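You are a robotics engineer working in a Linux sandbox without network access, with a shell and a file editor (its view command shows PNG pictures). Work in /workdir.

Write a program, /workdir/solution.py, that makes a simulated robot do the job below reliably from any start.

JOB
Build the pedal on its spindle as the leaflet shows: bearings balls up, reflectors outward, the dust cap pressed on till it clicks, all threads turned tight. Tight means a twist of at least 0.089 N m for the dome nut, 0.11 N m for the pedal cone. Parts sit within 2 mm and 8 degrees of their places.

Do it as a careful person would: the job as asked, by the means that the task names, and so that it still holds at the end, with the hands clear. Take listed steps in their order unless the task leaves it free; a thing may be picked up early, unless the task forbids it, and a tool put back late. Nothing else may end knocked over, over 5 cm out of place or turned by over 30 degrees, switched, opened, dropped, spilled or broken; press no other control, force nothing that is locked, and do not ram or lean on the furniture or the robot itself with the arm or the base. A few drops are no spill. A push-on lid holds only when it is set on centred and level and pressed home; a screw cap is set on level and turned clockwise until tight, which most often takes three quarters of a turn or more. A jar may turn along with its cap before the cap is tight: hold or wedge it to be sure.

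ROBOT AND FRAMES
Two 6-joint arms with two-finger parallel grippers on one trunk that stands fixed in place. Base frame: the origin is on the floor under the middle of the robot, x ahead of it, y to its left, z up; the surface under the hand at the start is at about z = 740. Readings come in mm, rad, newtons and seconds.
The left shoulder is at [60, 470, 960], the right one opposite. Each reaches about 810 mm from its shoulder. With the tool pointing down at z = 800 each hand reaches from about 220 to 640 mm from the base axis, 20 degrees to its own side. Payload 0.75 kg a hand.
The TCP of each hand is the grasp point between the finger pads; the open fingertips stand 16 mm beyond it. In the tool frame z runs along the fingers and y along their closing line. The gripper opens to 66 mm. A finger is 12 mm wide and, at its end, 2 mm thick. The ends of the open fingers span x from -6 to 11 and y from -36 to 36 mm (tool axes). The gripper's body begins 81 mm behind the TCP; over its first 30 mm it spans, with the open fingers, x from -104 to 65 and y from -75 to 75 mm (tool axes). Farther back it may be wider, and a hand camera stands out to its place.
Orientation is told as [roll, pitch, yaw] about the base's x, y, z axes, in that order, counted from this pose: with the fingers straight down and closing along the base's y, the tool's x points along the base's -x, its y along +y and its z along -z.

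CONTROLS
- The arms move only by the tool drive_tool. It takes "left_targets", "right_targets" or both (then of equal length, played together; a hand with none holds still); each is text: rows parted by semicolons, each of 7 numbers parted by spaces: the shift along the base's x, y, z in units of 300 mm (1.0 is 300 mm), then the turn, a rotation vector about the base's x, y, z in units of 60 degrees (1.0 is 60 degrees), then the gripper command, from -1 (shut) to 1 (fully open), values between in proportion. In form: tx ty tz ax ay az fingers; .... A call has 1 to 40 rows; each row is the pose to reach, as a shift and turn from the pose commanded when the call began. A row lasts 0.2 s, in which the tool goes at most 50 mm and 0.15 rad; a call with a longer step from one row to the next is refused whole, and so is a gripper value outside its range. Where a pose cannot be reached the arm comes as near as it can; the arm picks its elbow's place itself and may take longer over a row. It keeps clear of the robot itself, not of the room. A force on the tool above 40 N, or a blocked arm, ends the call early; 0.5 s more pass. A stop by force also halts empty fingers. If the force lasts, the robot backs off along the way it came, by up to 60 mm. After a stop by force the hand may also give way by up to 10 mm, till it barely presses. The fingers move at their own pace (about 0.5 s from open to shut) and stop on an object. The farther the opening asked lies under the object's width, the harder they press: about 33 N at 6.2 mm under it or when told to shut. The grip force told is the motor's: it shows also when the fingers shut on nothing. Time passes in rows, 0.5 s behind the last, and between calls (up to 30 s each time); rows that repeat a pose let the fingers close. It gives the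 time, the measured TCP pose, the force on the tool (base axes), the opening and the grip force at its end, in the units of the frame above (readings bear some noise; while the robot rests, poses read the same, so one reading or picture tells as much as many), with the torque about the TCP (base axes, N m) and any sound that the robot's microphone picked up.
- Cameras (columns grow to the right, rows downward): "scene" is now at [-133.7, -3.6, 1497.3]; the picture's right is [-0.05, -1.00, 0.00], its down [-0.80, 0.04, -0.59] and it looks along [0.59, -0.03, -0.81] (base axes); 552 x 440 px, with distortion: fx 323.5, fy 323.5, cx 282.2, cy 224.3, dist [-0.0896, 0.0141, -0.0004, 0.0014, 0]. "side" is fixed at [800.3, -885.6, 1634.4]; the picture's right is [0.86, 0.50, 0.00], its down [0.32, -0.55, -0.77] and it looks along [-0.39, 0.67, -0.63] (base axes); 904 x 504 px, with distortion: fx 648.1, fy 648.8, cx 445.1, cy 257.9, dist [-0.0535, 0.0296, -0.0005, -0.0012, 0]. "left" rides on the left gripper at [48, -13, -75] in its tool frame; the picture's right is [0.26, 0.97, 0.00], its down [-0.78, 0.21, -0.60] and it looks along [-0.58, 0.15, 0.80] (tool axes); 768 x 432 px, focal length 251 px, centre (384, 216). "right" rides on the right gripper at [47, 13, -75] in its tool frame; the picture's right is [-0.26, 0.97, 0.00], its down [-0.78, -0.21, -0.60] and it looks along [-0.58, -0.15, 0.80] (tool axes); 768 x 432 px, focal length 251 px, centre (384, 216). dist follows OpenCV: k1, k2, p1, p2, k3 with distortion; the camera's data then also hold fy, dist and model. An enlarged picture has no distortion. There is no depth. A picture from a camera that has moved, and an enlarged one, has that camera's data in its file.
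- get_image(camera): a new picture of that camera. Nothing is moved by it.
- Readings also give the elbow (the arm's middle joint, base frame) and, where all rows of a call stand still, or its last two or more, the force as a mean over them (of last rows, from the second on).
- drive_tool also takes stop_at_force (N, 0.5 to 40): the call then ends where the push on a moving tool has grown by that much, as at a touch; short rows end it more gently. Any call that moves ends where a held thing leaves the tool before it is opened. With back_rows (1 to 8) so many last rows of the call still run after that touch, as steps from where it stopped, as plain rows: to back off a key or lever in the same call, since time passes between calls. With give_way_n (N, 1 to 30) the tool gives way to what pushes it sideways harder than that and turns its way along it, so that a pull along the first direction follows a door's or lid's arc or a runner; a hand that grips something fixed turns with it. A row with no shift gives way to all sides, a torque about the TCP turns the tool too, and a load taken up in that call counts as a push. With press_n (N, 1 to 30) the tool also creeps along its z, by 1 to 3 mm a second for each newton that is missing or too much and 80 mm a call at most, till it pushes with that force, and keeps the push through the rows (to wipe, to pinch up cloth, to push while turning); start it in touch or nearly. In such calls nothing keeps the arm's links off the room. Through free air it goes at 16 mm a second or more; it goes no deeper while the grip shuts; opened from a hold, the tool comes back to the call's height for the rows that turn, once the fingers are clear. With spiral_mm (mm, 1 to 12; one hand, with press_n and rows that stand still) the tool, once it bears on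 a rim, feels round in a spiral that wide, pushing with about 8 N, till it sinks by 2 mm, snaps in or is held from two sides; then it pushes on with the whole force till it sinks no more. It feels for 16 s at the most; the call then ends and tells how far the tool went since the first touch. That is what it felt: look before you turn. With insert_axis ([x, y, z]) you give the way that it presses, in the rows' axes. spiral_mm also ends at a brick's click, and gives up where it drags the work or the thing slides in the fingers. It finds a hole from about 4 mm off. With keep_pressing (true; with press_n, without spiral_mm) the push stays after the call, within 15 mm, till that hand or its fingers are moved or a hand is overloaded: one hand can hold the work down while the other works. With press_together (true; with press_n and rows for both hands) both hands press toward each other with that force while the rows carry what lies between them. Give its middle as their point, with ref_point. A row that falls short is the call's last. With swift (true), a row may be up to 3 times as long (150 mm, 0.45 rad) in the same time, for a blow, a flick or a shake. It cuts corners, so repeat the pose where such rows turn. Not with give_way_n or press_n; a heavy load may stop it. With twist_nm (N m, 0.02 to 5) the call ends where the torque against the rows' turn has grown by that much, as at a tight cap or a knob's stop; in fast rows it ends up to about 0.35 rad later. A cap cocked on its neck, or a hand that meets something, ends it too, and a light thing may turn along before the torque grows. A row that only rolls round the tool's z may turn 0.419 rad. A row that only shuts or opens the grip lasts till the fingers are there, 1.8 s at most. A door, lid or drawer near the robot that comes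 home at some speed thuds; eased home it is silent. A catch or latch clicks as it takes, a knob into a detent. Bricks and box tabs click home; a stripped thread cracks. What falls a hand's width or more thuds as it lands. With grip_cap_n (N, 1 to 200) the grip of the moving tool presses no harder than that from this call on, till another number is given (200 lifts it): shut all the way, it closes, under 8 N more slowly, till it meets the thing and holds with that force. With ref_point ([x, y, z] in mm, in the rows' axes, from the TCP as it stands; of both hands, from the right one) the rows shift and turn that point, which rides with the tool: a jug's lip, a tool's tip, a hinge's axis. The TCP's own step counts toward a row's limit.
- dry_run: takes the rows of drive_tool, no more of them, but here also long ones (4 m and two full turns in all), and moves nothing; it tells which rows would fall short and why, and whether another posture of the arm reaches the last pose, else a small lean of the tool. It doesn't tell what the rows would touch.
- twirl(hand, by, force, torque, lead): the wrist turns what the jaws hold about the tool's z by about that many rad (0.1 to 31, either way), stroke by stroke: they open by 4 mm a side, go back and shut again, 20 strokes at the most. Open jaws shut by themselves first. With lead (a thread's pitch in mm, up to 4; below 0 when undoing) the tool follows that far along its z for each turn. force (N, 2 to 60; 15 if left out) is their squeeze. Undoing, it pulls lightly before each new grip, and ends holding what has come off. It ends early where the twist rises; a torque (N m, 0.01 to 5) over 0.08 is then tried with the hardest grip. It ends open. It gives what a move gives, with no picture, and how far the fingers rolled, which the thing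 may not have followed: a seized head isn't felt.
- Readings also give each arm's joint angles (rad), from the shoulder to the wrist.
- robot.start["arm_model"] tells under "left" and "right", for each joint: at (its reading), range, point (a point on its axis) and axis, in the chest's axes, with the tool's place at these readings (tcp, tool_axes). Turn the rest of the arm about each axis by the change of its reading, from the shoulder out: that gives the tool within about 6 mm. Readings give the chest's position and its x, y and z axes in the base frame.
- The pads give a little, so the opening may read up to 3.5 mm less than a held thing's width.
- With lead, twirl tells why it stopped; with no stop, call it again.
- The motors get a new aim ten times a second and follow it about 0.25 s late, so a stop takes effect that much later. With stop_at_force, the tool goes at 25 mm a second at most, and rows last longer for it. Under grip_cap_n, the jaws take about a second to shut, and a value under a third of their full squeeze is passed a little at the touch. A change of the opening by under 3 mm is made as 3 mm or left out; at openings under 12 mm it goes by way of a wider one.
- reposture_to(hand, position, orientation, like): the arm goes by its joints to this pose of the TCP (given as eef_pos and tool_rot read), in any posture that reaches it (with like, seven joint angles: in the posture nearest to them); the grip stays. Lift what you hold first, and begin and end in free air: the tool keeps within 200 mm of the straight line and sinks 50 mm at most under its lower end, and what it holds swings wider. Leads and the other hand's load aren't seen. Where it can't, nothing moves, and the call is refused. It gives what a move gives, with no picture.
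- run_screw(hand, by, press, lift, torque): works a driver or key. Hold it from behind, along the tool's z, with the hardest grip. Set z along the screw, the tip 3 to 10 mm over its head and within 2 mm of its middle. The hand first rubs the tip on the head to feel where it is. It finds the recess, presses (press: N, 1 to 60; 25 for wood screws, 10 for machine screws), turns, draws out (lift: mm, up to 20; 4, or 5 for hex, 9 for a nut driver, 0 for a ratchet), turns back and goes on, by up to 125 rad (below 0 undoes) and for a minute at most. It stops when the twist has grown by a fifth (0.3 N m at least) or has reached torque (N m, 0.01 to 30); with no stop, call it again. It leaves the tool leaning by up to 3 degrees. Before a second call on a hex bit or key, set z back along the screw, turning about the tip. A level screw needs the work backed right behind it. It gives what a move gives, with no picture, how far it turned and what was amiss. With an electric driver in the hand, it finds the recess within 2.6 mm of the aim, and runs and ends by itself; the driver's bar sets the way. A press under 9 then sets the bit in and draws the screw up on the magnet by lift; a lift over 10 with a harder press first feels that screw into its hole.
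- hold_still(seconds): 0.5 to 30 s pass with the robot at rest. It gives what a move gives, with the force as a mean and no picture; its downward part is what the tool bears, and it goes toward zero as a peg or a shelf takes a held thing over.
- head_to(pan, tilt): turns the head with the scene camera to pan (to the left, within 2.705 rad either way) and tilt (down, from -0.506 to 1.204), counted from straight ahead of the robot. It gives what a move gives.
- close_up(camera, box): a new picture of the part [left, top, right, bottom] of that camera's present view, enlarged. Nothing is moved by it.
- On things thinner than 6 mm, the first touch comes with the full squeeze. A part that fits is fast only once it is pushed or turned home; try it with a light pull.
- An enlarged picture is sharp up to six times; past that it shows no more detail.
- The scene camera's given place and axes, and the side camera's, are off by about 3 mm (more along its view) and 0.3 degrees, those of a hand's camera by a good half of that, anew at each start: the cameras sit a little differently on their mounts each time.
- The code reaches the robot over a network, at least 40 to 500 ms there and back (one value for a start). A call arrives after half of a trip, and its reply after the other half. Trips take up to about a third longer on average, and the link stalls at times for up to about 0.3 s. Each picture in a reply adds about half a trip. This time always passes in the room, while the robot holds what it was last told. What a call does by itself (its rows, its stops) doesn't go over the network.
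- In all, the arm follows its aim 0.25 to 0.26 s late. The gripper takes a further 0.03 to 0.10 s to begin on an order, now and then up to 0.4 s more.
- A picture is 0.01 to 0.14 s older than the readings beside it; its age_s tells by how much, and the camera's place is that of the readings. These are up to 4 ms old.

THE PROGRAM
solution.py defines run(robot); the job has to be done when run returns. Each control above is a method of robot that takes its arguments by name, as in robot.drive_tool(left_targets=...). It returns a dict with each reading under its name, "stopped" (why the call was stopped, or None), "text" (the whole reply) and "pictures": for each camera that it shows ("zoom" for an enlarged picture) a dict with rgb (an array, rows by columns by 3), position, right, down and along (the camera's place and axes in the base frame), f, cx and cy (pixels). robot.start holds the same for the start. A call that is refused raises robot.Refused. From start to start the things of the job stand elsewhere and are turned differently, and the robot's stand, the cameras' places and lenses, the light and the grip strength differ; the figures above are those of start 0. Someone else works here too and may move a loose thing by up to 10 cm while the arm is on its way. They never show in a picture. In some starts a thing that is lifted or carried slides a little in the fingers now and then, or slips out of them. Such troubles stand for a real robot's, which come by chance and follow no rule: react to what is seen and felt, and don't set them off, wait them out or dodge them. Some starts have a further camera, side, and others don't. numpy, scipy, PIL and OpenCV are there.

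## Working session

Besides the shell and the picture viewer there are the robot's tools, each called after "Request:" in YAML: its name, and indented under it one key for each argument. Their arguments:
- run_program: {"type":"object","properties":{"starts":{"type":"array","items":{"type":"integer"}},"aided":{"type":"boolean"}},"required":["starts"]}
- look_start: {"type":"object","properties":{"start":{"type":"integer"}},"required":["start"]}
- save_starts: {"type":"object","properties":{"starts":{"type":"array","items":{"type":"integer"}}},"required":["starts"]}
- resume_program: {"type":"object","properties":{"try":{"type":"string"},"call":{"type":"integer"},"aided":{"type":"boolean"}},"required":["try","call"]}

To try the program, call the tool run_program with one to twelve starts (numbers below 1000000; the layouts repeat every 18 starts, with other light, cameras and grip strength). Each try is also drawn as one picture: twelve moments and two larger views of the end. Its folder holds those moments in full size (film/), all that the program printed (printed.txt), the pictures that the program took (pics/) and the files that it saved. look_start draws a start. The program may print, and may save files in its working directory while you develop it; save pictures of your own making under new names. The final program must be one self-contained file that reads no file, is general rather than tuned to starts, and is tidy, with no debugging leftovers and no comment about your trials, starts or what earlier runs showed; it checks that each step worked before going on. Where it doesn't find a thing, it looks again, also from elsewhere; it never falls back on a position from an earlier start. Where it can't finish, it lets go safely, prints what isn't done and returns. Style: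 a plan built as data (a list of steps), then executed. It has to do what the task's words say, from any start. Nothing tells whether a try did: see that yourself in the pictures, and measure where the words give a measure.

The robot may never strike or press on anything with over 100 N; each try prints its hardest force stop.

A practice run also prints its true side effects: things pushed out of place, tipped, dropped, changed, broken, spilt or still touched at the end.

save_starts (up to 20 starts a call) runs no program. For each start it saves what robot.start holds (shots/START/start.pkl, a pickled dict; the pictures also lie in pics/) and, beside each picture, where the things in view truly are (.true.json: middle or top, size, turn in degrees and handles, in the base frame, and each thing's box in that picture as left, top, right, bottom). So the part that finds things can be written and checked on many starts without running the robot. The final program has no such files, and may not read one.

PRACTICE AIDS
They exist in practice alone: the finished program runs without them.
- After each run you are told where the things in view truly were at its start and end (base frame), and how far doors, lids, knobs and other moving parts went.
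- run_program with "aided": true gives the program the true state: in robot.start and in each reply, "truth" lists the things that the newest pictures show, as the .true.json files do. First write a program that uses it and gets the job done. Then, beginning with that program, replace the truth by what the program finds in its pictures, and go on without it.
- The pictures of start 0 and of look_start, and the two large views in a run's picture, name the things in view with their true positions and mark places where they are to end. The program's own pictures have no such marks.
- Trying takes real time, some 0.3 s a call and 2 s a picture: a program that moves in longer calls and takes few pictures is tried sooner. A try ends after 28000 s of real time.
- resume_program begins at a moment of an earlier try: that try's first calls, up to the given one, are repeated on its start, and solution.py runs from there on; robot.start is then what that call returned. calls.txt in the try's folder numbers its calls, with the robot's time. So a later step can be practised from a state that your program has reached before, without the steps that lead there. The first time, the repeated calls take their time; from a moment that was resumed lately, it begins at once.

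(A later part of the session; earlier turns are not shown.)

Request:
run_program:
  starts: [0,8]
  aided: true

```text
start 0: the program ran to its end; ended at 89 s after 73 calls; force stops 0; side effects: none; picture: runs/016_start0/film.png
truly, at the start (base frame, mm): pedal spindle middle [371.0, -68.0, 805.0], turned -86.0 degrees; blue seal middle [313.0, -188.0, 758.0], turned -95.0 degrees; pedal bearing middle [308.0, -245.0, 760.0], turned -95.0 degrees; studded end plate middle [484.0, 87.0, 789.0], turned -7.0 degrees; pedal barrel middle [431.0, 136.0, 782.0], turned 151.0 degrees; rubber tread block middle [378.0, 132.0, 782.0], turned 58.0 degrees; amber reflector middle [418.0, -334.0, 779.0], turned -95.0 degrees; rubber tread block middle [484.0, 163.0, 782.0], turned -27.0 degrees; amber reflector middle [413.0, -382.0, 779.0], turned -95.0 degrees; outer end plate middle [379.0, 280.0, 762.0], turned -99.0 degrees; pedal washer middle [303.0, -305.0, 759.0], turned -95.0 degrees; pedal washer middle [298.0, -359.0, 759.0], turned -95.0 degrees; pedal bearing middle [362.0, -305.0, 760.0], turned -95.0 degrees; dome nut middle [369.0, -272.0, 756.0], turned -50.0 degrees; dome nut middle [376.0, -228.0, 756.0], turned -180.0 degrees; pedal cone middle [358.0, -175.0, 753.0], turned 104.0 degrees
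truly, at the end (base frame, mm): pedal spindle middle [326.0, -30.0, 805.0], turned -84.0 degrees; blue seal middle [313.0, -188.0, 758.0], turned -95.0 degrees; pedal bearing middle [308.0, -245.0, 760.0], turned -95.0 degrees; studded end plate middle [484.0, 87.0, 789.0], turned -7.0 degrees; pedal barrel middle [431.0, 136.0, 782.0], turned 151.0 degrees; rubber tread block middle [378.0, 132.0, 782.0], turned 58.0 degrees; amber reflector middle [418.0, -334.0, 779.0], turned -95.0 degrees; rubber tread block middle [484.0, 163.0, 782.0], turned -27.0 degrees; amber reflector middle [413.0, -382.0, 779.0], turned -95.0 degrees; outer end plate middle [379.0, 280.0, 762.0], turned -99.0 degrees; pedal washer middle [303.0, -305.0, 759.0], turned -95.0 degrees; pedal washer middle [298.0, -359.0, 759.0], turned -95.0 degrees; pedal bearing middle [362.0, -305.0, 760.0], turned -95.0 degrees; dome nut middle [369.0, -272.0, 756.0], turned -50.0 degrees; dome nut middle [376.0, -228.0, 756.0], turned -180.0 degrees; pedal cone middle [358.0, -175.0, 753.0], turned 104.0 degrees

start 8: the program ran to its end; ended at 142 s after 128 calls; force stops 0; side effects: none; picture: runs/016_start8/film.png
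truly, at the start (base frame, mm): pedal spindle middle [393.0, 23.0, 805.0], turned -101.0 degrees; blue seal middle [335.0, -134.0, 758.0], turned -92.0 degrees; pedal bearing middle [333.0, -191.0, 760.0], turned -92.0 degrees; studded end plate middle [523.0, 278.0, 786.0], turned 175.0 degrees; pedal barrel middle [418.0, 232.0, 782.0], turned 46.0 degrees; rubber tread block middle [438.0, 171.0, 782.0], turned 5.0 degrees; amber reflector middle [448.0, -274.0, 779.0], turned -92.0 degrees; rubber tread block middle [393.0, 159.0, 782.0], turned 126.0 degrees; amber reflector middle [447.0, -322.0, 779.0], turned -92.0 degrees; outer end plate middle [356.0, 318.0, 762.0], turned -91.0 degrees; pedal washer middle [332.0, -251.0, 759.0], turned -92.0 degrees; pedal washer middle [330.0, -306.0, 759.0], turned -92.0 degrees; pedal bearing middle [391.0, -248.0, 760.0], turned -92.0 degrees; dome nut middle [395.0, -196.0, 756.0], turned -52.0 degrees; dome nut middle [437.0, -137.0, 756.0], turned -90.0 degrees; pedal cone middle [497.0, -366.0, 744.0], turned 104.0 degrees
truly, at the end (base frame, mm): pedal spindle middle [309.0, 4.0, 805.0], turned -107.0 degrees; blue seal middle [309.0, 5.0, 852.0], turned -82.0 degrees; pedal bearing middle [333.0, -191.0, 760.0], turned -92.0 degrees; studded end plate middle [523.0, 278.0, 786.0], turned 175.0 degrees; pedal barrel middle [418.0, 232.0, 782.0], turned 46.0 degrees; rubber tread block middle [438.0, 171.0, 782.0], turned 5.0 degrees; amber reflector middle [448.0, -274.0, 779.0], turned -92.0 degrees; rubber tread block middle [393.0, 159.0, 782.0], turned 126.0 degrees; amber reflector middle [447.0, -322.0, 779.0], turned -92.0 degrees; outer end plate middle [356.0, 318.0, 762.0], turned -91.0 degrees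; pedal washer middle [332.0, -251.0, 759.0], turned -92.0 degrees; pedal washer middle [330.0, -306.0, 759.0], turned -92.0 degrees; pedal bearing middle [391.0, -248.0, 760.0], turned -92.0 degrees; dome nut middle [395.0, -196.0, 756.0], turned -52.0 degrees; dome nut middle [437.0, -137.0, 756.0], turned -90.0 degrees; pedal cone middle [497.0, -366.0, 744.0], turned 104.0 degrees
```

```bash
cd /workdir/runs; grep -v ' match ' 016_start0/say.txt; echo; grep -v ' match ' 016_start8/say.txt
```

```text
[12] ===== survey  real 30 cpu 15
[12] PLAN jig: right w21.2 pitch30 pick lean30 az93 put lean30 az93 at [301 3 740] final=False cost 1.2 cpu 0.1
[13]   travel [373 -100 840] miss [-2 -1 -2 -0 0 0] cpu 0.0
[14]   inhand mount 0.95 [-0.9 -0.3 1.0 0.0 -0.0 -0.0] at [46.6 11.8 -73.5]
[15]  look jig 0.81 [-3.8 5.0 -0.8 -0.7 -2.3 2.1]
[16]   glide [-1.1 -0.8 -1.9 -0.1 0.4 -0.1] F [-8 -9 3] 29.1
[17]  look jig 0.85 [-0.0 0.4 -0.4 -0.2 0.2 -0.1]
[17]   settle 0 [-1.1 -0.2 -3.3 0.0 0.2 -0.0]
[18]   glide [-0.1 -0.5 -0.7 0.1 0.1 -0.1] F [-6 -8 5] 29.1
[19]  look jig 0.82 [0.1 -0.2 -0.2 -0.0 -0.1 0.0]
[26]   settle 7 [-0.5 -0.4 -0.6 0.6 0.1 0.2]
[27]   fingers 12.2 -> 21.4 31.0N [-0.5 0.3 0.2 0.2 -0.0 0.2]
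[28]   glide [2.8 -0.4 2.0 0.3 0.2 -1.3] F [-0 -18 3] 21.7
[29]   ! drive_tool stopped in row 7 (right hand): the held thing left the tool; the commanded pose is now the measured one
[29]   glide [-8.8 5.2 -1.3 0.0 1.1 -1.7] F [3 2 1] 12.1
[30]   settle 1 [-0.4 -0.1 -1.9 -0.1 0.0 0.1]
[31]   fingers 29.2 -> 29.1 0.1N [0.4 -0.4 -0.1 -0.1 -0.0 -0.1]
[32]   glide [-1.6 -4.8 -11.2 -1.3 0.7 -0.1] F [9 9 -6] 29.1
[33]   travel [300 -480 1010] miss [-2 -4 -11 1 1 -0] cpu 0.0
[35] jig at [325.74 -27.88 740.  ] -84.14759776725265
[35] ===== 0  real 60 cpu 16
[35] PLAN seal: right w24.0 pitch0 pick lean-0 az55 put lean0 az66 at [326 -28 774] final=True cost 1.3 cpu 0.4
[36]   travel [315 -183 836] miss [-1 -4 -11 -1 1 -0] cpu 0.0
[38]  look mat 0.78 [0.6 0.9 0.9 0.2 -0.8 -0.0]
[38]   refit seal 0.84 [-0.4 0.2 -0.1 0.1 -0.1 -0.0]
[39]   glide [-1.3 -3.0 -9.4 -0.5 1.1 -0.3] F [2 2 5] 32.2
[41]  look mat 0.83 [-0.1 0.6 -0.2 0.1 -0.0 0.0]
[41]   refit seal 0.85 [-0.0 0.1 -0.0 0.0 -0.1 -0.0]
[55]   settle 14 [-2.0 -1.5 -6.8 0.8 1.8 0.1]
[56]   glide [-2.6 -2.7 -8.3 -0.5 1.2 -0.2] F [1 2 4] 32.2
[58]  look mat 0.75 [-0.3 -0.1 -0.1 -0.0 0.0 -0.1]
[58]   refit seal 0.84 [-0.0 -0.1 -0.2 0.0 -0.2 -0.0]
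[72]   settle 14 [-2.2 -0.8 -7.2 0.1 0.9 0.2]
[73]   fingers 15.0 -> 15.2 0.0N [-0.5 -0.3 0.9 -0.4 -0.2 -0.0]
[73] TROUBLE the fingers missed the seal
[73] Traceback (most recent call last):
  File "solution.py", line 2013, in run
    snapshot(w,k); carry_out(w,step)
                   ~~~~~~~~~^^^^^^^^
  File "solution.py", line 1910, in carry_out
    worker.pick(part, move)
    ~~~~~~~~~~~^^^^^^^^^^^^
  File "solution.py", line 1718, in pick
    self.grasp(part, move)
    ~~~~~~~~~~^^^^^^^^^^^^
  File "solution.py", line 1715, in grasp
    raise Trouble(f"the fingers missed the {part.name}")
<run_path>.Trouble: the fingers missed the seal


[15] ===== survey  real 39 cpu 19
[15] PLAN jig: left w21.2 pitch30 pick lean30 az-102 put lean30 az-102 at [306 -2 740] final=False cost 0.5 cpu 0.1
[16]   travel [402 51 840] miss [1 -1 -0 0 0 -0] cpu 0.0
[17]   inhand mount 0.95 [3.1 1.2 -2.4 -0.1 0.0 0.0] at [49.9 -11.6 -78.4]
[18]  look jig 0.82 [2.2 -3.6 -1.1 0.9 0.3 -2.6]
[19]   glide [-0.4 0.8 -0.1 0.2 -0.0 0.1] F [-10 10 4] 29.1
[20]  look jig 0.84 [-0.4 -0.3 0.0 0.0 0.0 -0.0]
[20]   settle 0 [-0.2 0.1 -1.9 0.1 -0.1 0.1]
[21]   glide [-1.3 0.3 0.1 0.1 0.0 0.2] F [-9 10 5] 29.1
[22]  look jig 0.81 [0.3 0.1 0.2 0.0 -0.1 0.0]
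[30]   settle 8 [-0.5 -0.8 -0.2 0.0 0.4 0.3]
[31]   fingers 12.2 -> 21.3 31.0N [-0.4 0.1 0.2 0.0 0.1 -0.1]
[32]   glide [-2.4 -1.8 1.0 -0.2 0.5 0.3] F [22 -7 -6] 21.6
[33]   glide [2.2 0.9 0.9 -0.2 0.3 0.6] F [19 -11 -9] 19.2
[34]   ! drive_tool stopped in row 1 (left hand): the held thing left the tool; the commanded pose is now the measured one
[34]   glide [-6.7 0.3 -3.6 0.2 0.2 1.2] F [-3 3 -0] 12.2
[36]   settle 2 [-0.2 0.6 -4.0 0.2 -0.4 0.1]
[37]   fingers 29.2 -> 29.1 0.1N [2.3 -0.2 1.3 -0.1 -0.2 0.0]
[38]   glide [-1.6 5.9 -11.1 1.2 0.8 0.1] F [8 -11 -5] 29.1
[39]   travel [300 480 1010] miss [-2 5 -13 -1 1 0] cpu 0.0
[41] jig at [318.72  13.39 740.  ] -106.5075855029001
[41] PLAN jig: left w21.2 pitch30 pick lean30 az-107 put lean30 az-107 at [309 -7 740] final=False cost 2.4 cpu 0.0
[42]   travel [328 45 840] miss [-2 4 -9 1 1 0] cpu 0.0
[43]  look jig 0.84 [-0.1 0.9 -0.7 -0.2 0.1 -0.0]
[44]   glide [-0.7 3.3 -8.3 0.9 0.4 0.0] F [-6 10 4] 29.1
[45]  look jig 0.85 [-0.0 -0.1 0.3 0.1 -0.0 0.0]
[52]   settle 7 [-1.1 1.9 -5.3 0.5 0.3 -0.3]
[53]   glide [-1.7 4.3 -6.6 0.8 0.4 -0.2] F [-7 11 4] 29.1
[54]  look jig 0.86 [0.1 -0.2 -0.3 0.1 -0.1 0.0]
[68]   settle 14 [-1.0 1.5 -4.7 0.1 0.4 -0.3]
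[69]   fingers 12.2 -> 21.3 30.4N [-1.0 -0.1 0.2 0.2 -0.0 -0.1]
[70]   ! drive_tool stopped in row 5 (left hand): the held thing left the tool; the commanded pose is now the measured one
[70]   glide [6.2 11.6 -9.1 0.9 0.9 1.1] F [-4 6 -0] 10.4
[72]   settle 2 [-1.6 0.7 -9.0 1.0 0.6 -0.3]
[73]   fingers 29.2 -> 27.3 0.0N [0.9 -0.0 0.9 -0.1 -0.2 -0.1]
[74]   glide [-3.6 3.5 -12.8 1.2 0.9 0.1] F [8 -10 -4] 29.6
[75]   travel [300 480 1010] miss [-4 4 -10 -1 1 0] cpu 0.0
[77] jig at [311.02  -0.58 740.  ] -107.7219153086388
[77] ===== 0  real 101 cpu 23
[77] PLAN seal: right w24.0 pitch0 pick lean0 az43 put lean0 az57 at [311 -1 774] final=True cost 1.3 cpu 0.3
[78]   travel [339 -137 837] miss [-1 -0 1 0 -1 0] cpu 0.0
[79]   inhand mount 0.95 [-2.4 -0.1 2.4 0.0 -0.0 -0.0] at [45.1 12.0 -72.3]
[81]  look mat 0.77 [2.8 -5.3 -1.3 -2.2 -1.9 1.9]
[81]   refit seal 0.83 [-0.3 0.2 -0.2 0.0 -0.1 -0.0]
[82]   glide [-0.7 1.2 0.9 0.5 -0.5 0.2] F [2 2 5] 32.0
[84]  look mat 0.76 [0.2 -0.2 -0.4 0.0 0.0 -0.1]
[84]   refit seal 0.84 [-0.1 0.3 0.1 0.0 -0.2 -0.0]
[85]   settle 1 [-1.6 0.3 -2.1 0.3 -0.7 0.1]
[86]   glide [-1.2 0.3 1.3 0.4 -0.5 0.0] F [2 2 5] 32.0
[88]  look mat 0.78 [0.2 -0.6 -0.6 -0.0 -0.0 0.0]
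[88]   refit seal 0.83 [0.2 0.2 0.4 0.0 -0.3 -0.0]
[94]   settle 6 [-1.1 0.1 -0.3 0.0 -1.0 -0.3]
[95]   fingers 15.0 -> 22.4 32.3N [1.2 1.0 1.7 0.0 -0.0 0.0]
[96]   glide [-3.2 -1.6 -1.4 0.4 -0.0 0.1] F [-2 -1 -8] 22.4
[97]   inhand seal 0.66 [-1.2 -0.1 -1.5 0.2 -1.4 0.0] at [4.6 -0.1 14.6]
[98]   travel [314 4 905] miss [1 -1 0 0 0 -0] cpu 0.0
[100]  look jig 0.81 [-1.8 -1.0 -1.9 -0.4 -0.1 0.0]
[100]   inhand seal 0.61 [-0.0 -0.0 -0.0 0.1 -0.1 0.0] at [4.6 -0.1 14.6]
[100]   >> off seat [-2.4 0.2 115.4 -0.7 -0.4 0.0] depth 95.3
[101]   glide [-1.4 -1.5 0.0 0.3 -0.2 -0.0] F [1 3 4] 22.4
[115]   settle 14 [0.2 0.3 -1.6 0.4 -0.2 -0.1]
[117]  look jig 0.83 [0.1 -0.2 -0.0 -0.0 0.0 -0.0]
[117]   inhand seal 0.61 [-0.0 -0.0 0.1 0.1 -0.5 0.0] at [4.6 -0.2 14.7]
[117]   >> off seat [0.2 -0.1 99.4 0.2 -0.2 0.1] depth 95.3
[122]   settle 5 [0.2 -0.3 0.6 0.2 -0.2 -0.0]
[124]  look jig 0.83 [0.0 0.2 0.1 0.1 0.0 0.0]
[124]   inhand seal 0.60 [-0.0 -0.1 0.1 0.1 -0.8 0.0] at [4.5 -0.3 14.7]
[124]   >> off seat [0.1 0.9 97.2 0.8 -0.5 0.0] depth 95.3
[124]   settle 0 [0.1 -0.5 0.6 -0.5 0.3 -0.0]
[127]  look jig 0.80 [0.3 -0.1 -0.2 -0.2 0.1 -0.0]
[127]   inhand seal 0.62 [-0.1 -0.0 0.2 0.1 0.2 0.0] at [4.4 -0.3 14.9]
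[127]   >> off seat [0.2 0.4 92.3 -0.4 0.2 0.1] depth 95.3
[128]   ! drive_tool stopped in row 21 (right hand): the held thing left the tool; the commanded pose is now the measured one
[128]   glide [0.6 -0.4 1.3 0.1 -0.3 -0.1] F [-4 -9 -0] 14.6
[128] TROUBLE stopped in row 21 (right hand): the held thing left the tool; the commanded pose is now the measured one
[128] Traceback (most recent call last):
  File "solution.py", line 2013, in run
    snapshot(w,k); carry_out(w,step)
                   ~~~~~~~~~^^^^^^^^
  File "solution.py", line 1912, in carry_out
    return step.action(worker, part, move, step)
           ~~~~~~~~~~~^^^^^^^^^^^^^^^^^^^^^^^^^^
  File "solution.py", line 1849, in slip_on
    self.lower(move, step, self.engage(move, step))
    ~~~~~~~~~~^^^^^^^^^^^^^^^^^^^^^^^^^^^^^^^^^^^^^
  File "solution.py", line 1832, in lower
    self.expect(arm.glide(raised(hand, drop if height < drop + 20 else drop + 9), 4, free=False))
    ~~~~~~~~~~~^^^^^^^^^^^^^^^^^^^^^^^^^^^^^^^^^^^^^^^^^^^^^^^^^^^^^^^^^^^^^^^^^^^^^^^^^^^^^^^^^^
  File "solution.py", line 1665, in expect
    raise Trouble(stopped)
<run_path>.Trouble: stopped in row 21 (right hand): the held thing left the tool; the commanded pose is now the measured one
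```

```bash
cd /workdir && wc -l src/*.py exp/*.py && ls runs
```

```text
   126 src/10_geometry.py
   233 src/20_shape.py
   231 src/25_models.py
   271 src/30_fit.py
   298 src/40_arm.py
   130 src/45_finding.py
   153 src/50_bench.py
   209 src/60_planning.py
   208 src/70_skills.py
    57 src/80_plan.py
    20 exp/a3.py
     9 exp/a4.py
    13 exp/a5.py
    17 exp/a6.py
    19 exp/aid.py
    63 exp/base.py
    25 exp/c1.py
    10 exp/c2.py
    54 exp/calib.py
     7 exp/calls.py
    14 exp/d1.py
    11 exp/d2.py
    34 exp/d3.py
    48 exp/dev.py
    31 exp/e1.py
    12 exp/e10.py
    26 exp/e2.py
    28 exp/e3.py
    30 exp/e4.py
    23 exp/e5.py
    32 exp/e6.py
    37 exp/e7.py
    15 exp/e8.py
    22 exp/e9.py
     4 exp/ed.py
    12 exp/f1.py
    50 exp/f2.py
    10 exp/fake.py
    21 exp/fk1.py
    27 exp/harness.py
    40 exp/k1.py
    14 exp/k2.py
    19 exp/lay.py
    15 exp/lay2.py
    15 exp/lay3.py
    10 exp/ld.py
    16 exp/m1.py
    27 exp/m2.py
    20 exp/m3.py
    15 exp/m4.py
    31 exp/m5.py
    21 exp/m6.py
     4 exp/m7.py
     8 exp/p1.py
    17 exp/p2.py
     8 exp/t1.py
    59 exp/trace.py
     7 exp/v1.py
  2986 total
002_start0
003_start15
004_start0
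005_start0
007_start14
007_start2
007_start5
008_start5
009_start14
009_start5
010_start36
011_start37
011_start38
011_start39
011_start40
011_start41
011_start42
011_start43
011_start44
011_start45
011_start46
011_start47
011_start48
012_start49
012_start50
012_start51
012_start52
012_start53
013_start0
013_start18
014_start0
015_start1
015_start4
015_start5
016_start0
016_start8
```

```bash
cd /workdir && cat src/10_geometry.py src/40_arm.py
```

```text
"""Builds the bicycle pedal on its spindle.

Things are found by fitting models of their edges to the pictures. The two mats and the jig
serve as landmarks that tell where a hand really is, and each part is steered onto its place by
eye. Lengths are in mm and angles in rad; a pose is a 4 x 4 matrix.
"""
import itertools
from dataclasses import dataclass, field, replace
from functools import cache, cached_property

import cv2
import numpy as np
from scipy.linalg import block_diag
from scipy.spatial import ConvexHull, KDTree
from scipy.spatial.transform import Rotation

# ---------------------------------------------------------------- geometry

UP = np.array([0.0, 0.0, 1.0])
TOOL_DOWN = np.diag([-1.0, 1.0, -1.0])
DEG = np.pi / 180
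norm = np.linalg.norm


def unit(v):
    return v / np.maximum(norm(v, axis=-1, keepdims=True), 1e-9)


def turn(vector):
    return cv2.Rodrigues(np.asarray(vector, float))[0]


def turn_vector(matrix):
    return Rotation.from_matrix(matrix).as_rotvec()


def rx(a):
    c, s = np.cos(a), np.sin(a)
    return np.array([[1, 0, 0], [0, c, -s], [0, s, c]])


def ry(a):
    c, s = np.cos(a), np.sin(a)
    return np.array([[c, 0, s], [0, 1, 0], [-s, 0, c]])


def rz(a):
    c, s = np.cos(a), np.sin(a)
    return np.array([[c, -s, 0], [s, c, 0], [0, 0, 1]])


def pose(place=(0, 0, 0), axes=None):
    result = np.eye(4)
    result[:3, 3] = place
    if axes is not None:
        result[:3, :3] = axes
    return result


def upright(x, y, z, yaw=0.0):
    return pose((x, y, z), rz(yaw))


def inverse(frame):
    return pose(-frame[:3, :3].T @ frame[:3, 3], frame[:3, :3].T)


def carry(frame, points):
    """Points of a frame, told in its parent's axes."""
    return np.asarray(points, float) @ frame[:3, :3].T + frame[:3, 3]


def nudged(frame, twist):
    """The frame shifted by twist[:3] and turned about its own origin by twist[3:]."""
    return pose(frame[:3, 3] + twist[:3], turn(twist[3:]) @ frame[:3, :3])


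def shifted(frame, shift):
    return pose(frame[:3, 3] + shift, frame[:3, :3])


def raised(frame, height):
    return shifted(frame, height * UP)


def difference(frame, origin):
    """The twist that nudges origin into frame."""
    return np.r_[frame[:3, 3] - origin[:3, 3], turn_vector(frame[:3, :3] @ origin[:3, :3].T)]


def yaw_of(frame):
    return np.arctan2(frame[1, 0] - frame[0, 1], frame[0, 0] + frame[1, 1])


def tilt_of(frame):
    return np.arccos(np.clip(frame[2, 2], -1, 1))


def wrap(angle, period=2 * np.pi):
    return (angle + period / 2) % period - period / 2


def heading(angle):
    return np.array([np.cos(angle), np.sin(angle), 0.0])


def tool_axes(azimuth, lean=0.0):
    """Fingers down and closing level; they lean toward the azimuth, away from the camera."""
    return rz(azimuth) @ ry(-lean) @ TOOL_DOWN


def around(point, radius):
    return np.asarray(point) + radius * np.vstack([np.eye(3), -np.eye(3)])


def box(length, width, height):
    """The corners of a box that stands on the origin."""
    return np.array(list(itertools.product((-length / 2, length / 2), (-width / 2, width / 2), (0, height))))


def swung(frame, axis, direction):
    """The frame turned the shortest way that brings one of its axes to the direction."""
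    across = np.cross(frame[:3, axis], direction)
    return nudged(frame, np.r_[0, 0, 0, unit(across) * np.arctan2(norm(across), frame[:3, axis] @ direction)])


# ---------------------------------------------------------------- the arms

FLANGE = ry(-np.pi / 2) @ TOOL_DOWN
JOINT_LOW = np.array([-2.6, -1.2, 0.62, -1.5, 0.35, -2.85])
JOINT_HIGH = np.array([2.6, 1.16, 2.7, 1.5, 2.1, 2.85])
FULL_OPENING = 66.0
FINGER_TIP = 16.5
GRIPPER = gripper_shape()
COMPLIANCE = 1 / np.array([130e3, 265e3, 230e3, 120e3, 120e3, 15e3])
FINGERS = {side: finger_shape(side) for side in (1, -1)}


class Trouble(Exception):
    """A step did not go as it should."""


def fingers_at(opening):
    """Both fingers, in the tool's axes."""
    return [Body(shape, pose((0, side * opening / 2, 0))) for side, shape in FINGERS.items()]


def enlarged(robot, camera, lens, points):
    """An enlarged picture that holds these points, which are given in the camera's axes."""
    pixels = np.clip(lens.project(points), 0, lens.size)
    low, high = pixels.min(0), pixels.max(0)
    half = lens.size * max(1 / 6, *((high - low) / lens.size)) / 2
    middle = np.clip((low + high) / 2, half, lens.size - half)
    box = [int(round(value)) for value in (*(middle - half), *(middle + half))]
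    return Picture(robot.close_up(camera=camera, box=box)["pictures"]["zoom"])


class Linkage:
    """An arm's geometry, and a filter that learns how the real hand strays from the one it reads."""

    # joint offsets, sag under load, twist of the hand, shift of the table, twist at this posture
    SPREAD = np.r_[[0.025] * 6, [0.02] * 4, [1.5] * 3, [0.01] * 3, [6, 6, 3], [0.8] * 3, [0.005] * 3]

    def __init__(self, shoulder):
        self.shoulder = np.array(shoulder, float)
        self.errors = np.zeros(len(self.SPREAD))
        self.doubt = np.diag(self.SPREAD ** 2)
        self.posture = np.zeros(6)

    def forward(self, q):
        upper = rz(q[0]) @ ry(q[1])
        fore = upper @ ry(q[2] - np.pi / 2)
        hand = fore @ rx(q[3]) @ ry(q[4]) @ rx(q[5])
        return pose(self.shoulder + upper @ [60, 0, 300] + 300 * fore[:, 0] + 200 * hand[:, 0], hand @ FLANGE)

    def wrist(self, frame):
        return frame[:3, 3] - 200 * frame[:3, 2] - self.shoulder

    def joints(self, frame):
        wrist, upper = self.wrist(frame), np.hypot(60, 300)
        span, waist = norm(wrist), np.arctan2(wrist[1], wrist[0])
        rise = np.arcsin(wrist[2] / span)
        upper_rise = rise + np.arccos(min(1, (upper ** 2 + span ** 2 - 300 ** 2) / (2 * upper * span)))
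        fore_rise = rise - np.arccos(min(1, (300 ** 2 + span ** 2 - upper ** 2) / (600 * span)))
        lift = np.arctan2(300, 60) - upper_rise
        m = (rz(waist) @ ry(-fore_rise)).T @ frame[:3, :3] @ FLANGE.T
        return np.array([waist, lift, np.pi / 2 - fore_rise - lift, np.arctan2(m[1, 0], -m[2, 0]),
                         np.arccos(np.clip(m[0, 0], -1, 1)), np.arctan2(m[0, 1], m[0, 2])])

    def jacobian(self, q, point=(0, 0, 0)):
        """The twist of a point of the hand for each joint's turn."""
        upper = rz(q[0]) @ ry(q[1])
        fore = upper @ ry(q[2] - np.pi / 2)
        hand, elbow = self.forward(q), self.shoulder + upper @ [60, 0, 300]
        axes = np.array([UP, upper[:, 1], upper[:, 1], fore[:, 0], fore @ rx(q[3])[:, 1], hand[:3, 2]])
        pivots = np.array([self.shoulder] * 2 + [elbow] + [elbow + 300 * fore[:, 0]] * 3)
        return np.c_[np.cross(axes, carry(hand, point) - pivots), axes].T

    def loads(self, q):
        """How hard gravity pulls at each joint, from about -1 to 1."""
        return -self.jacobian(q, (0, 0, -100))[2] / [500, 500, 300, 100, 100, 100]

    def real(self, told, errors=None):
        e = self.errors if errors is None else errors
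        q = self.joints(told)
        bent = self.forward(q + e[:6] + np.r_[0, e[6:10], 0] * self.loads(q)) @ inverse(self.forward(q)) @ told
        return nudged(shifted(bent @ nudged(np.eye(4), e[10:16]), e[16:19]), e[19:])

    def to_tell(self, real):
        told = real
        for _ in range(4):
            told = nudged(told, difference(real, self.real(told)))
        return told

    def _rates(self, told):
        here = self.real(told)
        return np.array([difference(self.real(told, self.errors + step), here) for step in np.diag(self.SPREAD / 100)]).T * 100 / self.SPREAD

    def foresee(self, told):
        """The real pose, and its covariance, after the arm has come to this reading."""
        q = self.joints(told)
        kept = np.r_[np.ones(19), np.full(6, np.exp(-0.05 - norm(q - self.posture)))]
        self.errors, self.posture = self.errors * kept, q
        self.doubt = self.doubt * np.outer(kept, kept) + np.diag((1 - kept ** 2) * self.SPREAD ** 2)
        rates = self._rates(told)
        return self.real(told), rates @ self.doubt @ rates.T

    def learn(self, told, real, covariance):
        before = self.errors
        for _ in range(2):
            rates = self._rates(told)
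            gain = self.doubt @ rates.T @ np.linalg.inv(rates @ self.doubt @ rates.T + covariance)
            self.errors = before + gain @ (difference(real, self.real(told)) + rates @ (self.errors - before))
        self.doubt = self.doubt - gain @ rates @ self.doubt

    def strain(self, real):
        """A cost that grows as the joints near their limits at this pose, and is infinite past them."""
        q = self.joints(real) - self.errors[:6]
        margins = np.minimum(q - JOINT_LOW, JOINT_HIGH - q)
        return np.exp(-margins / 0.12).sum() + 0.06 * q[5] ** 2 if margins.min() > 0 else np.inf

    def eased(self, told, limit=590.0):
        """The pose, leant about the fingers as far as the arm needs to reach it."""
        for _ in range(40):
            wrist = self.wrist(told)
            if norm(wrist) <= limit + 0.5:
                break
            told = nudged(told, np.r_[0, 0, 0, unit(np.cross(told[:3, 2], wrist)) * min(0.1, (norm(wrist) - limit) / 200)])
        return told


class Arm:
    """Moves one arm. Its joints stick within a band about their aim, which each move allows for."""

    def __init__(self, robot, name):
        self.robot, self.name, self.side = robot, name, 1 if name == "left" else -1
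        self.linkage = Linkage((60, 470 * self.side, 960))
        self.note(robot.start)
        self.command = self.told
        self.lens = Picture(robot.start["pictures"][name])
        self.mount = self.told_mount = inverse(self.told) @ self.lens.told
        self.opening = FULL_OPENING
        self.bias = np.zeros((2, 6))
        self.part = self.load = None        # what it holds, and its shape in the tool's axes
        self.home = pose((300, 480 * self.side, 1010), TOOL_DOWN)

    def read(self, key):
        return np.array(self.reply[f"{self.name}_{key}"], float)

    def note(self, reply):
        self.reply = reply
        self.told = pose(self.read("eef_pos"), Rotation.from_euler("xyz", self.read("tool_rot")).as_matrix() @ TOOL_DOWN)

    @property
    def q(self):
        return self.linkage.joints(self.told)

    @property
    def hand(self):
        return self.linkage.real(self.told)

    @property
    def gap(self):
        return float(self.read("finger_gap"))

    def go_home(self):
        self.command = self.home
        self.note(self.robot.reposture_to(hand=self.name, position=list(self.home[:3, 3]), orientation=[0, 0, 0]))

    def drive(self, frames, opening=None, **options):
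        """Commands these poses in turn, then the opening. Tells why the arm stopped early, if it did."""
        dense, last = [], self.command
        for frame in frames:
            step = difference(frame, last)
            count = int(max(norm(step[:3]) / 49, norm(step[3:]) / 0.147)) + 1
            dense += [(nudged(last, step * (k + 1) / count), self.opening) for k in range(count)]
            last = frame
        if opening is not None:
            self.opening = float(np.clip(opening, 0, FULL_OPENING))
            dense.append((dense[-1][0], self.opening))
        for first in range(0, len(dense), 40):
            chunk = dense[first:first + 40]
            rows = [[*difference(frame, self.command) / np.repeat([300, 60 * DEG], 3), 2 * gap / FULL_OPENING - 1] for frame, gap in chunk]
            text = "; ".join(" ".join(f"{value:.6f}" for value in row) for row in rows)
            self.note(self.robot.drive_tool(**{f"{self.name}_targets": text}, **options))
            self.command = self.told if "now the measured one" in self.reply["text"] else chunk[-1][0]
            if self.reply["stopped"]:
                return self.reply["stopped"]
        return None

    def lags(self, q):
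        """How far each joint stands from its aim while it turns back (first row) and forward."""
        loads = self.linkage.loads(q)
        middle = loads * [0, 0.028, 0.006, 0.004, 0.004, 0]
        half = [0.0022, 0.005, 0.009, 0.004, 0.0045, 0.0035] + abs(loads) * [0, 0.017, 0, 0, 0, 0]
        return middle + np.outer([1, -1], half) + self.bias

    def follow(self, path, free=True, push=(0, 0, 0), **options):
        """Takes the joints along the path, against a push in N. A joint that is to stay is aimed at the middle of its band."""
        path = np.vstack([self.q, path])
        ways = np.clip(np.diff(path, axis=0) / 0.0003, -1, 1)
        if len(path) > 2:
            ways = np.vstack([0.8 * ways[0], ways])
        aims = [q - (self.lags(q) * [1 - way, 1 + way]).sum(0) / 2 + COMPLIANCE * (np.array(push) @ self.linkage.jacobian(q, (0, 0, FINGER_TIP))[:3])
                for q, way in zip(path[-len(ways):], ways)]
        stopped = self.drive([self.linkage.forward(q) for q in aims], **options)
        if free and not stopped:
            miss = np.clip(self.q - path[-1], -0.008, 0.008)
            self.bias = np.clip(0.97 * self.bias + 0.25 * miss * [ways[-1] == -1, ways[-1] == 1], -0.008, 0.008)
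        return stopped

    def route(self, *goals):
        """The joints' path for a quick move by way of these poses."""
        linkage, path = self.linkage, [self.q]
        for goal in goals:
            start, end = path[-1], linkage.joints(linkage.eased(linkage.to_tell(linkage.eased(goal, 594)), 596))
            frames = linkage.forward(start), linkage.forward(end)
            count = int(max(norm(frames[1][:3, 3] - frames[0][:3, 3]) / 32, max(abs(end - start)) / 0.13)) + 1
            for share in np.arange(1, count + 1) / count:
                frame = linkage.forward(start + share * (end - start))
                frame[:3, 3] = frames[0][:3, 3] + share * (frames[1][:3, 3] - frames[0][:3, 3])
                path.append(linkage.joints(linkage.eased(frame, 596)))
        path.insert(-1, 0.2 * path[-2] + 0.8 * path[-1])
        return path[1:]

    def glide(self, goal, pace=5.0, **options):
        """A slow, straight move; the pace is in mm a row."""
        start = self.hand
        way = difference(goal, start)
        count = int(max(norm(way[:3]), 150 * norm(way[3:])) / pace) + 1
        frames = [nudged(start, way * (k + 1) / count) for k in range(count)]
        return self.follow([self.linkage.joints(self.linkage.eased(self.linkage.to_tell(frame), 597)) for frame in frames], **options)

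    def miss(self, goal, point):
        """The twist about a point of the hand that would bring the hand to the goal."""
        return difference(goal @ pose(point), self.hand @ pose(point))

    def trim(self, wanted, rates):
        """One small step with as few joints as will do, since each that moves adds its own scatter."""
        steps = []
        for count in range(1, 7):
            for chosen in map(list, itertools.combinations(range(6), count)):
                step = np.zeros(6)
                step[chosen] = np.linalg.lstsq(rates[:, chosen], wanted, rcond=None)[0]
                steps.append((np.sum((rates @ step - wanted) ** 2) + 0.45 * count, step))
        return self.follow([self.q + min(steps, key=lambda option: option[0])[1]])

    def settle(self, goal, point=(0, 0, FINGER_TIP), across=0.6, up=0.8, tilt=0.9, tries=14):
        """Steps until a point of the hand is where the goal puts it; up counts along the shoulder's swing.

        Tells whether it was there from the first.
        """
        scale = np.diag(1 / np.array([across, across, up, tilt * DEG, tilt * DEG, 0.7 * DEG]))
        swing = self.linkage.jacobian(self.q, point)[:3, 1]
        scale[:2, 2] = -swing[:2] / swing[2] / across
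        for attempt in range(tries):
            shares = scale @ self.miss(goal, point)
            if max(norm(shares[:2]), abs(shares[2]), norm(shares[3:])) < 1 + 0.05 * attempt:
                return attempt == 0
            if self.trim(shares, scale @ self.linkage.jacobian(self.q, point)):
                raise Trouble("the arm met something")
        return False

    def swung_up(self, hand, point, height):
        """The hand's pose when the shoulder alone has raised a point of it by this height."""
        q = self.linkage.joints(hand)
        q[1] += height / self.linkage.jacobian(q, point)[2, 1]
        return self.linkage.forward(q)

    def dip(self, point, depth, rows=3):
        """Lowers a point of the hand by the shoulder alone, which keeps it best on its line."""
        return self.follow([self.linkage.joints(self.swung_up(self.told, point, -depth * (k + 1) / rows)) for k in range(rows)], free=False)

    def set_fingers(self, opening):
        """Relaxes the joints first, or the fingers' jolt would set them sliding."""
        return self.follow([self.q], free=False, opening=opening)

    def picture(self, points=None):
        """A picture from the hand's camera, enlarged on these points if any are given."""
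        if points is None:
            picture = Picture(self.robot.get_image(camera=self.name)["pictures"][self.name])
        else:
            picture = enlarged(self.robot, self.name, self.lens, carry(inverse(self.hand @ self.mount), points))
        told = picture.told @ inverse(self.told_mount)
        if norm(difference(told, self.told) * [1, 1, 1, 100, 100, 100]) > 0.7:
            self.told = told
        return picture

    def sight(self, pictures):
        """The hand camera's pictures, from where it is thought to be."""
        hand, covariance = self.linkage.foresee(self.told)
        riders = [body.moved(inverse(self.mount) @ body.pose) for body in fingers_at(self.gap) + [self.load] if body]
        return Sight(pictures, hand @ self.mount, doubt_at(covariance, hand[:3, :3] @ self.mount[:3, 3]), riders)

    def align_camera(self):
        """Finds by the fingers' edges how the camera sits on the hand."""
        picture = self.picture(carry(self.hand, [(0, side * (self.gap / 2 + 17), 0) for side in FINGERS]))
        view = self.told_mount[:3, 2]
        spread = doubt(1.1, 1.1, 0.1, 0.1) + block_diag(6 * np.outer(view, view), np.zeros((3, 3)))
        sight = Sight([picture], self.told_mount, spread)
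        if settle_on(sight, fingers_at(self.gap), sight) > 0.7:
            self.mount = sight.pose
```

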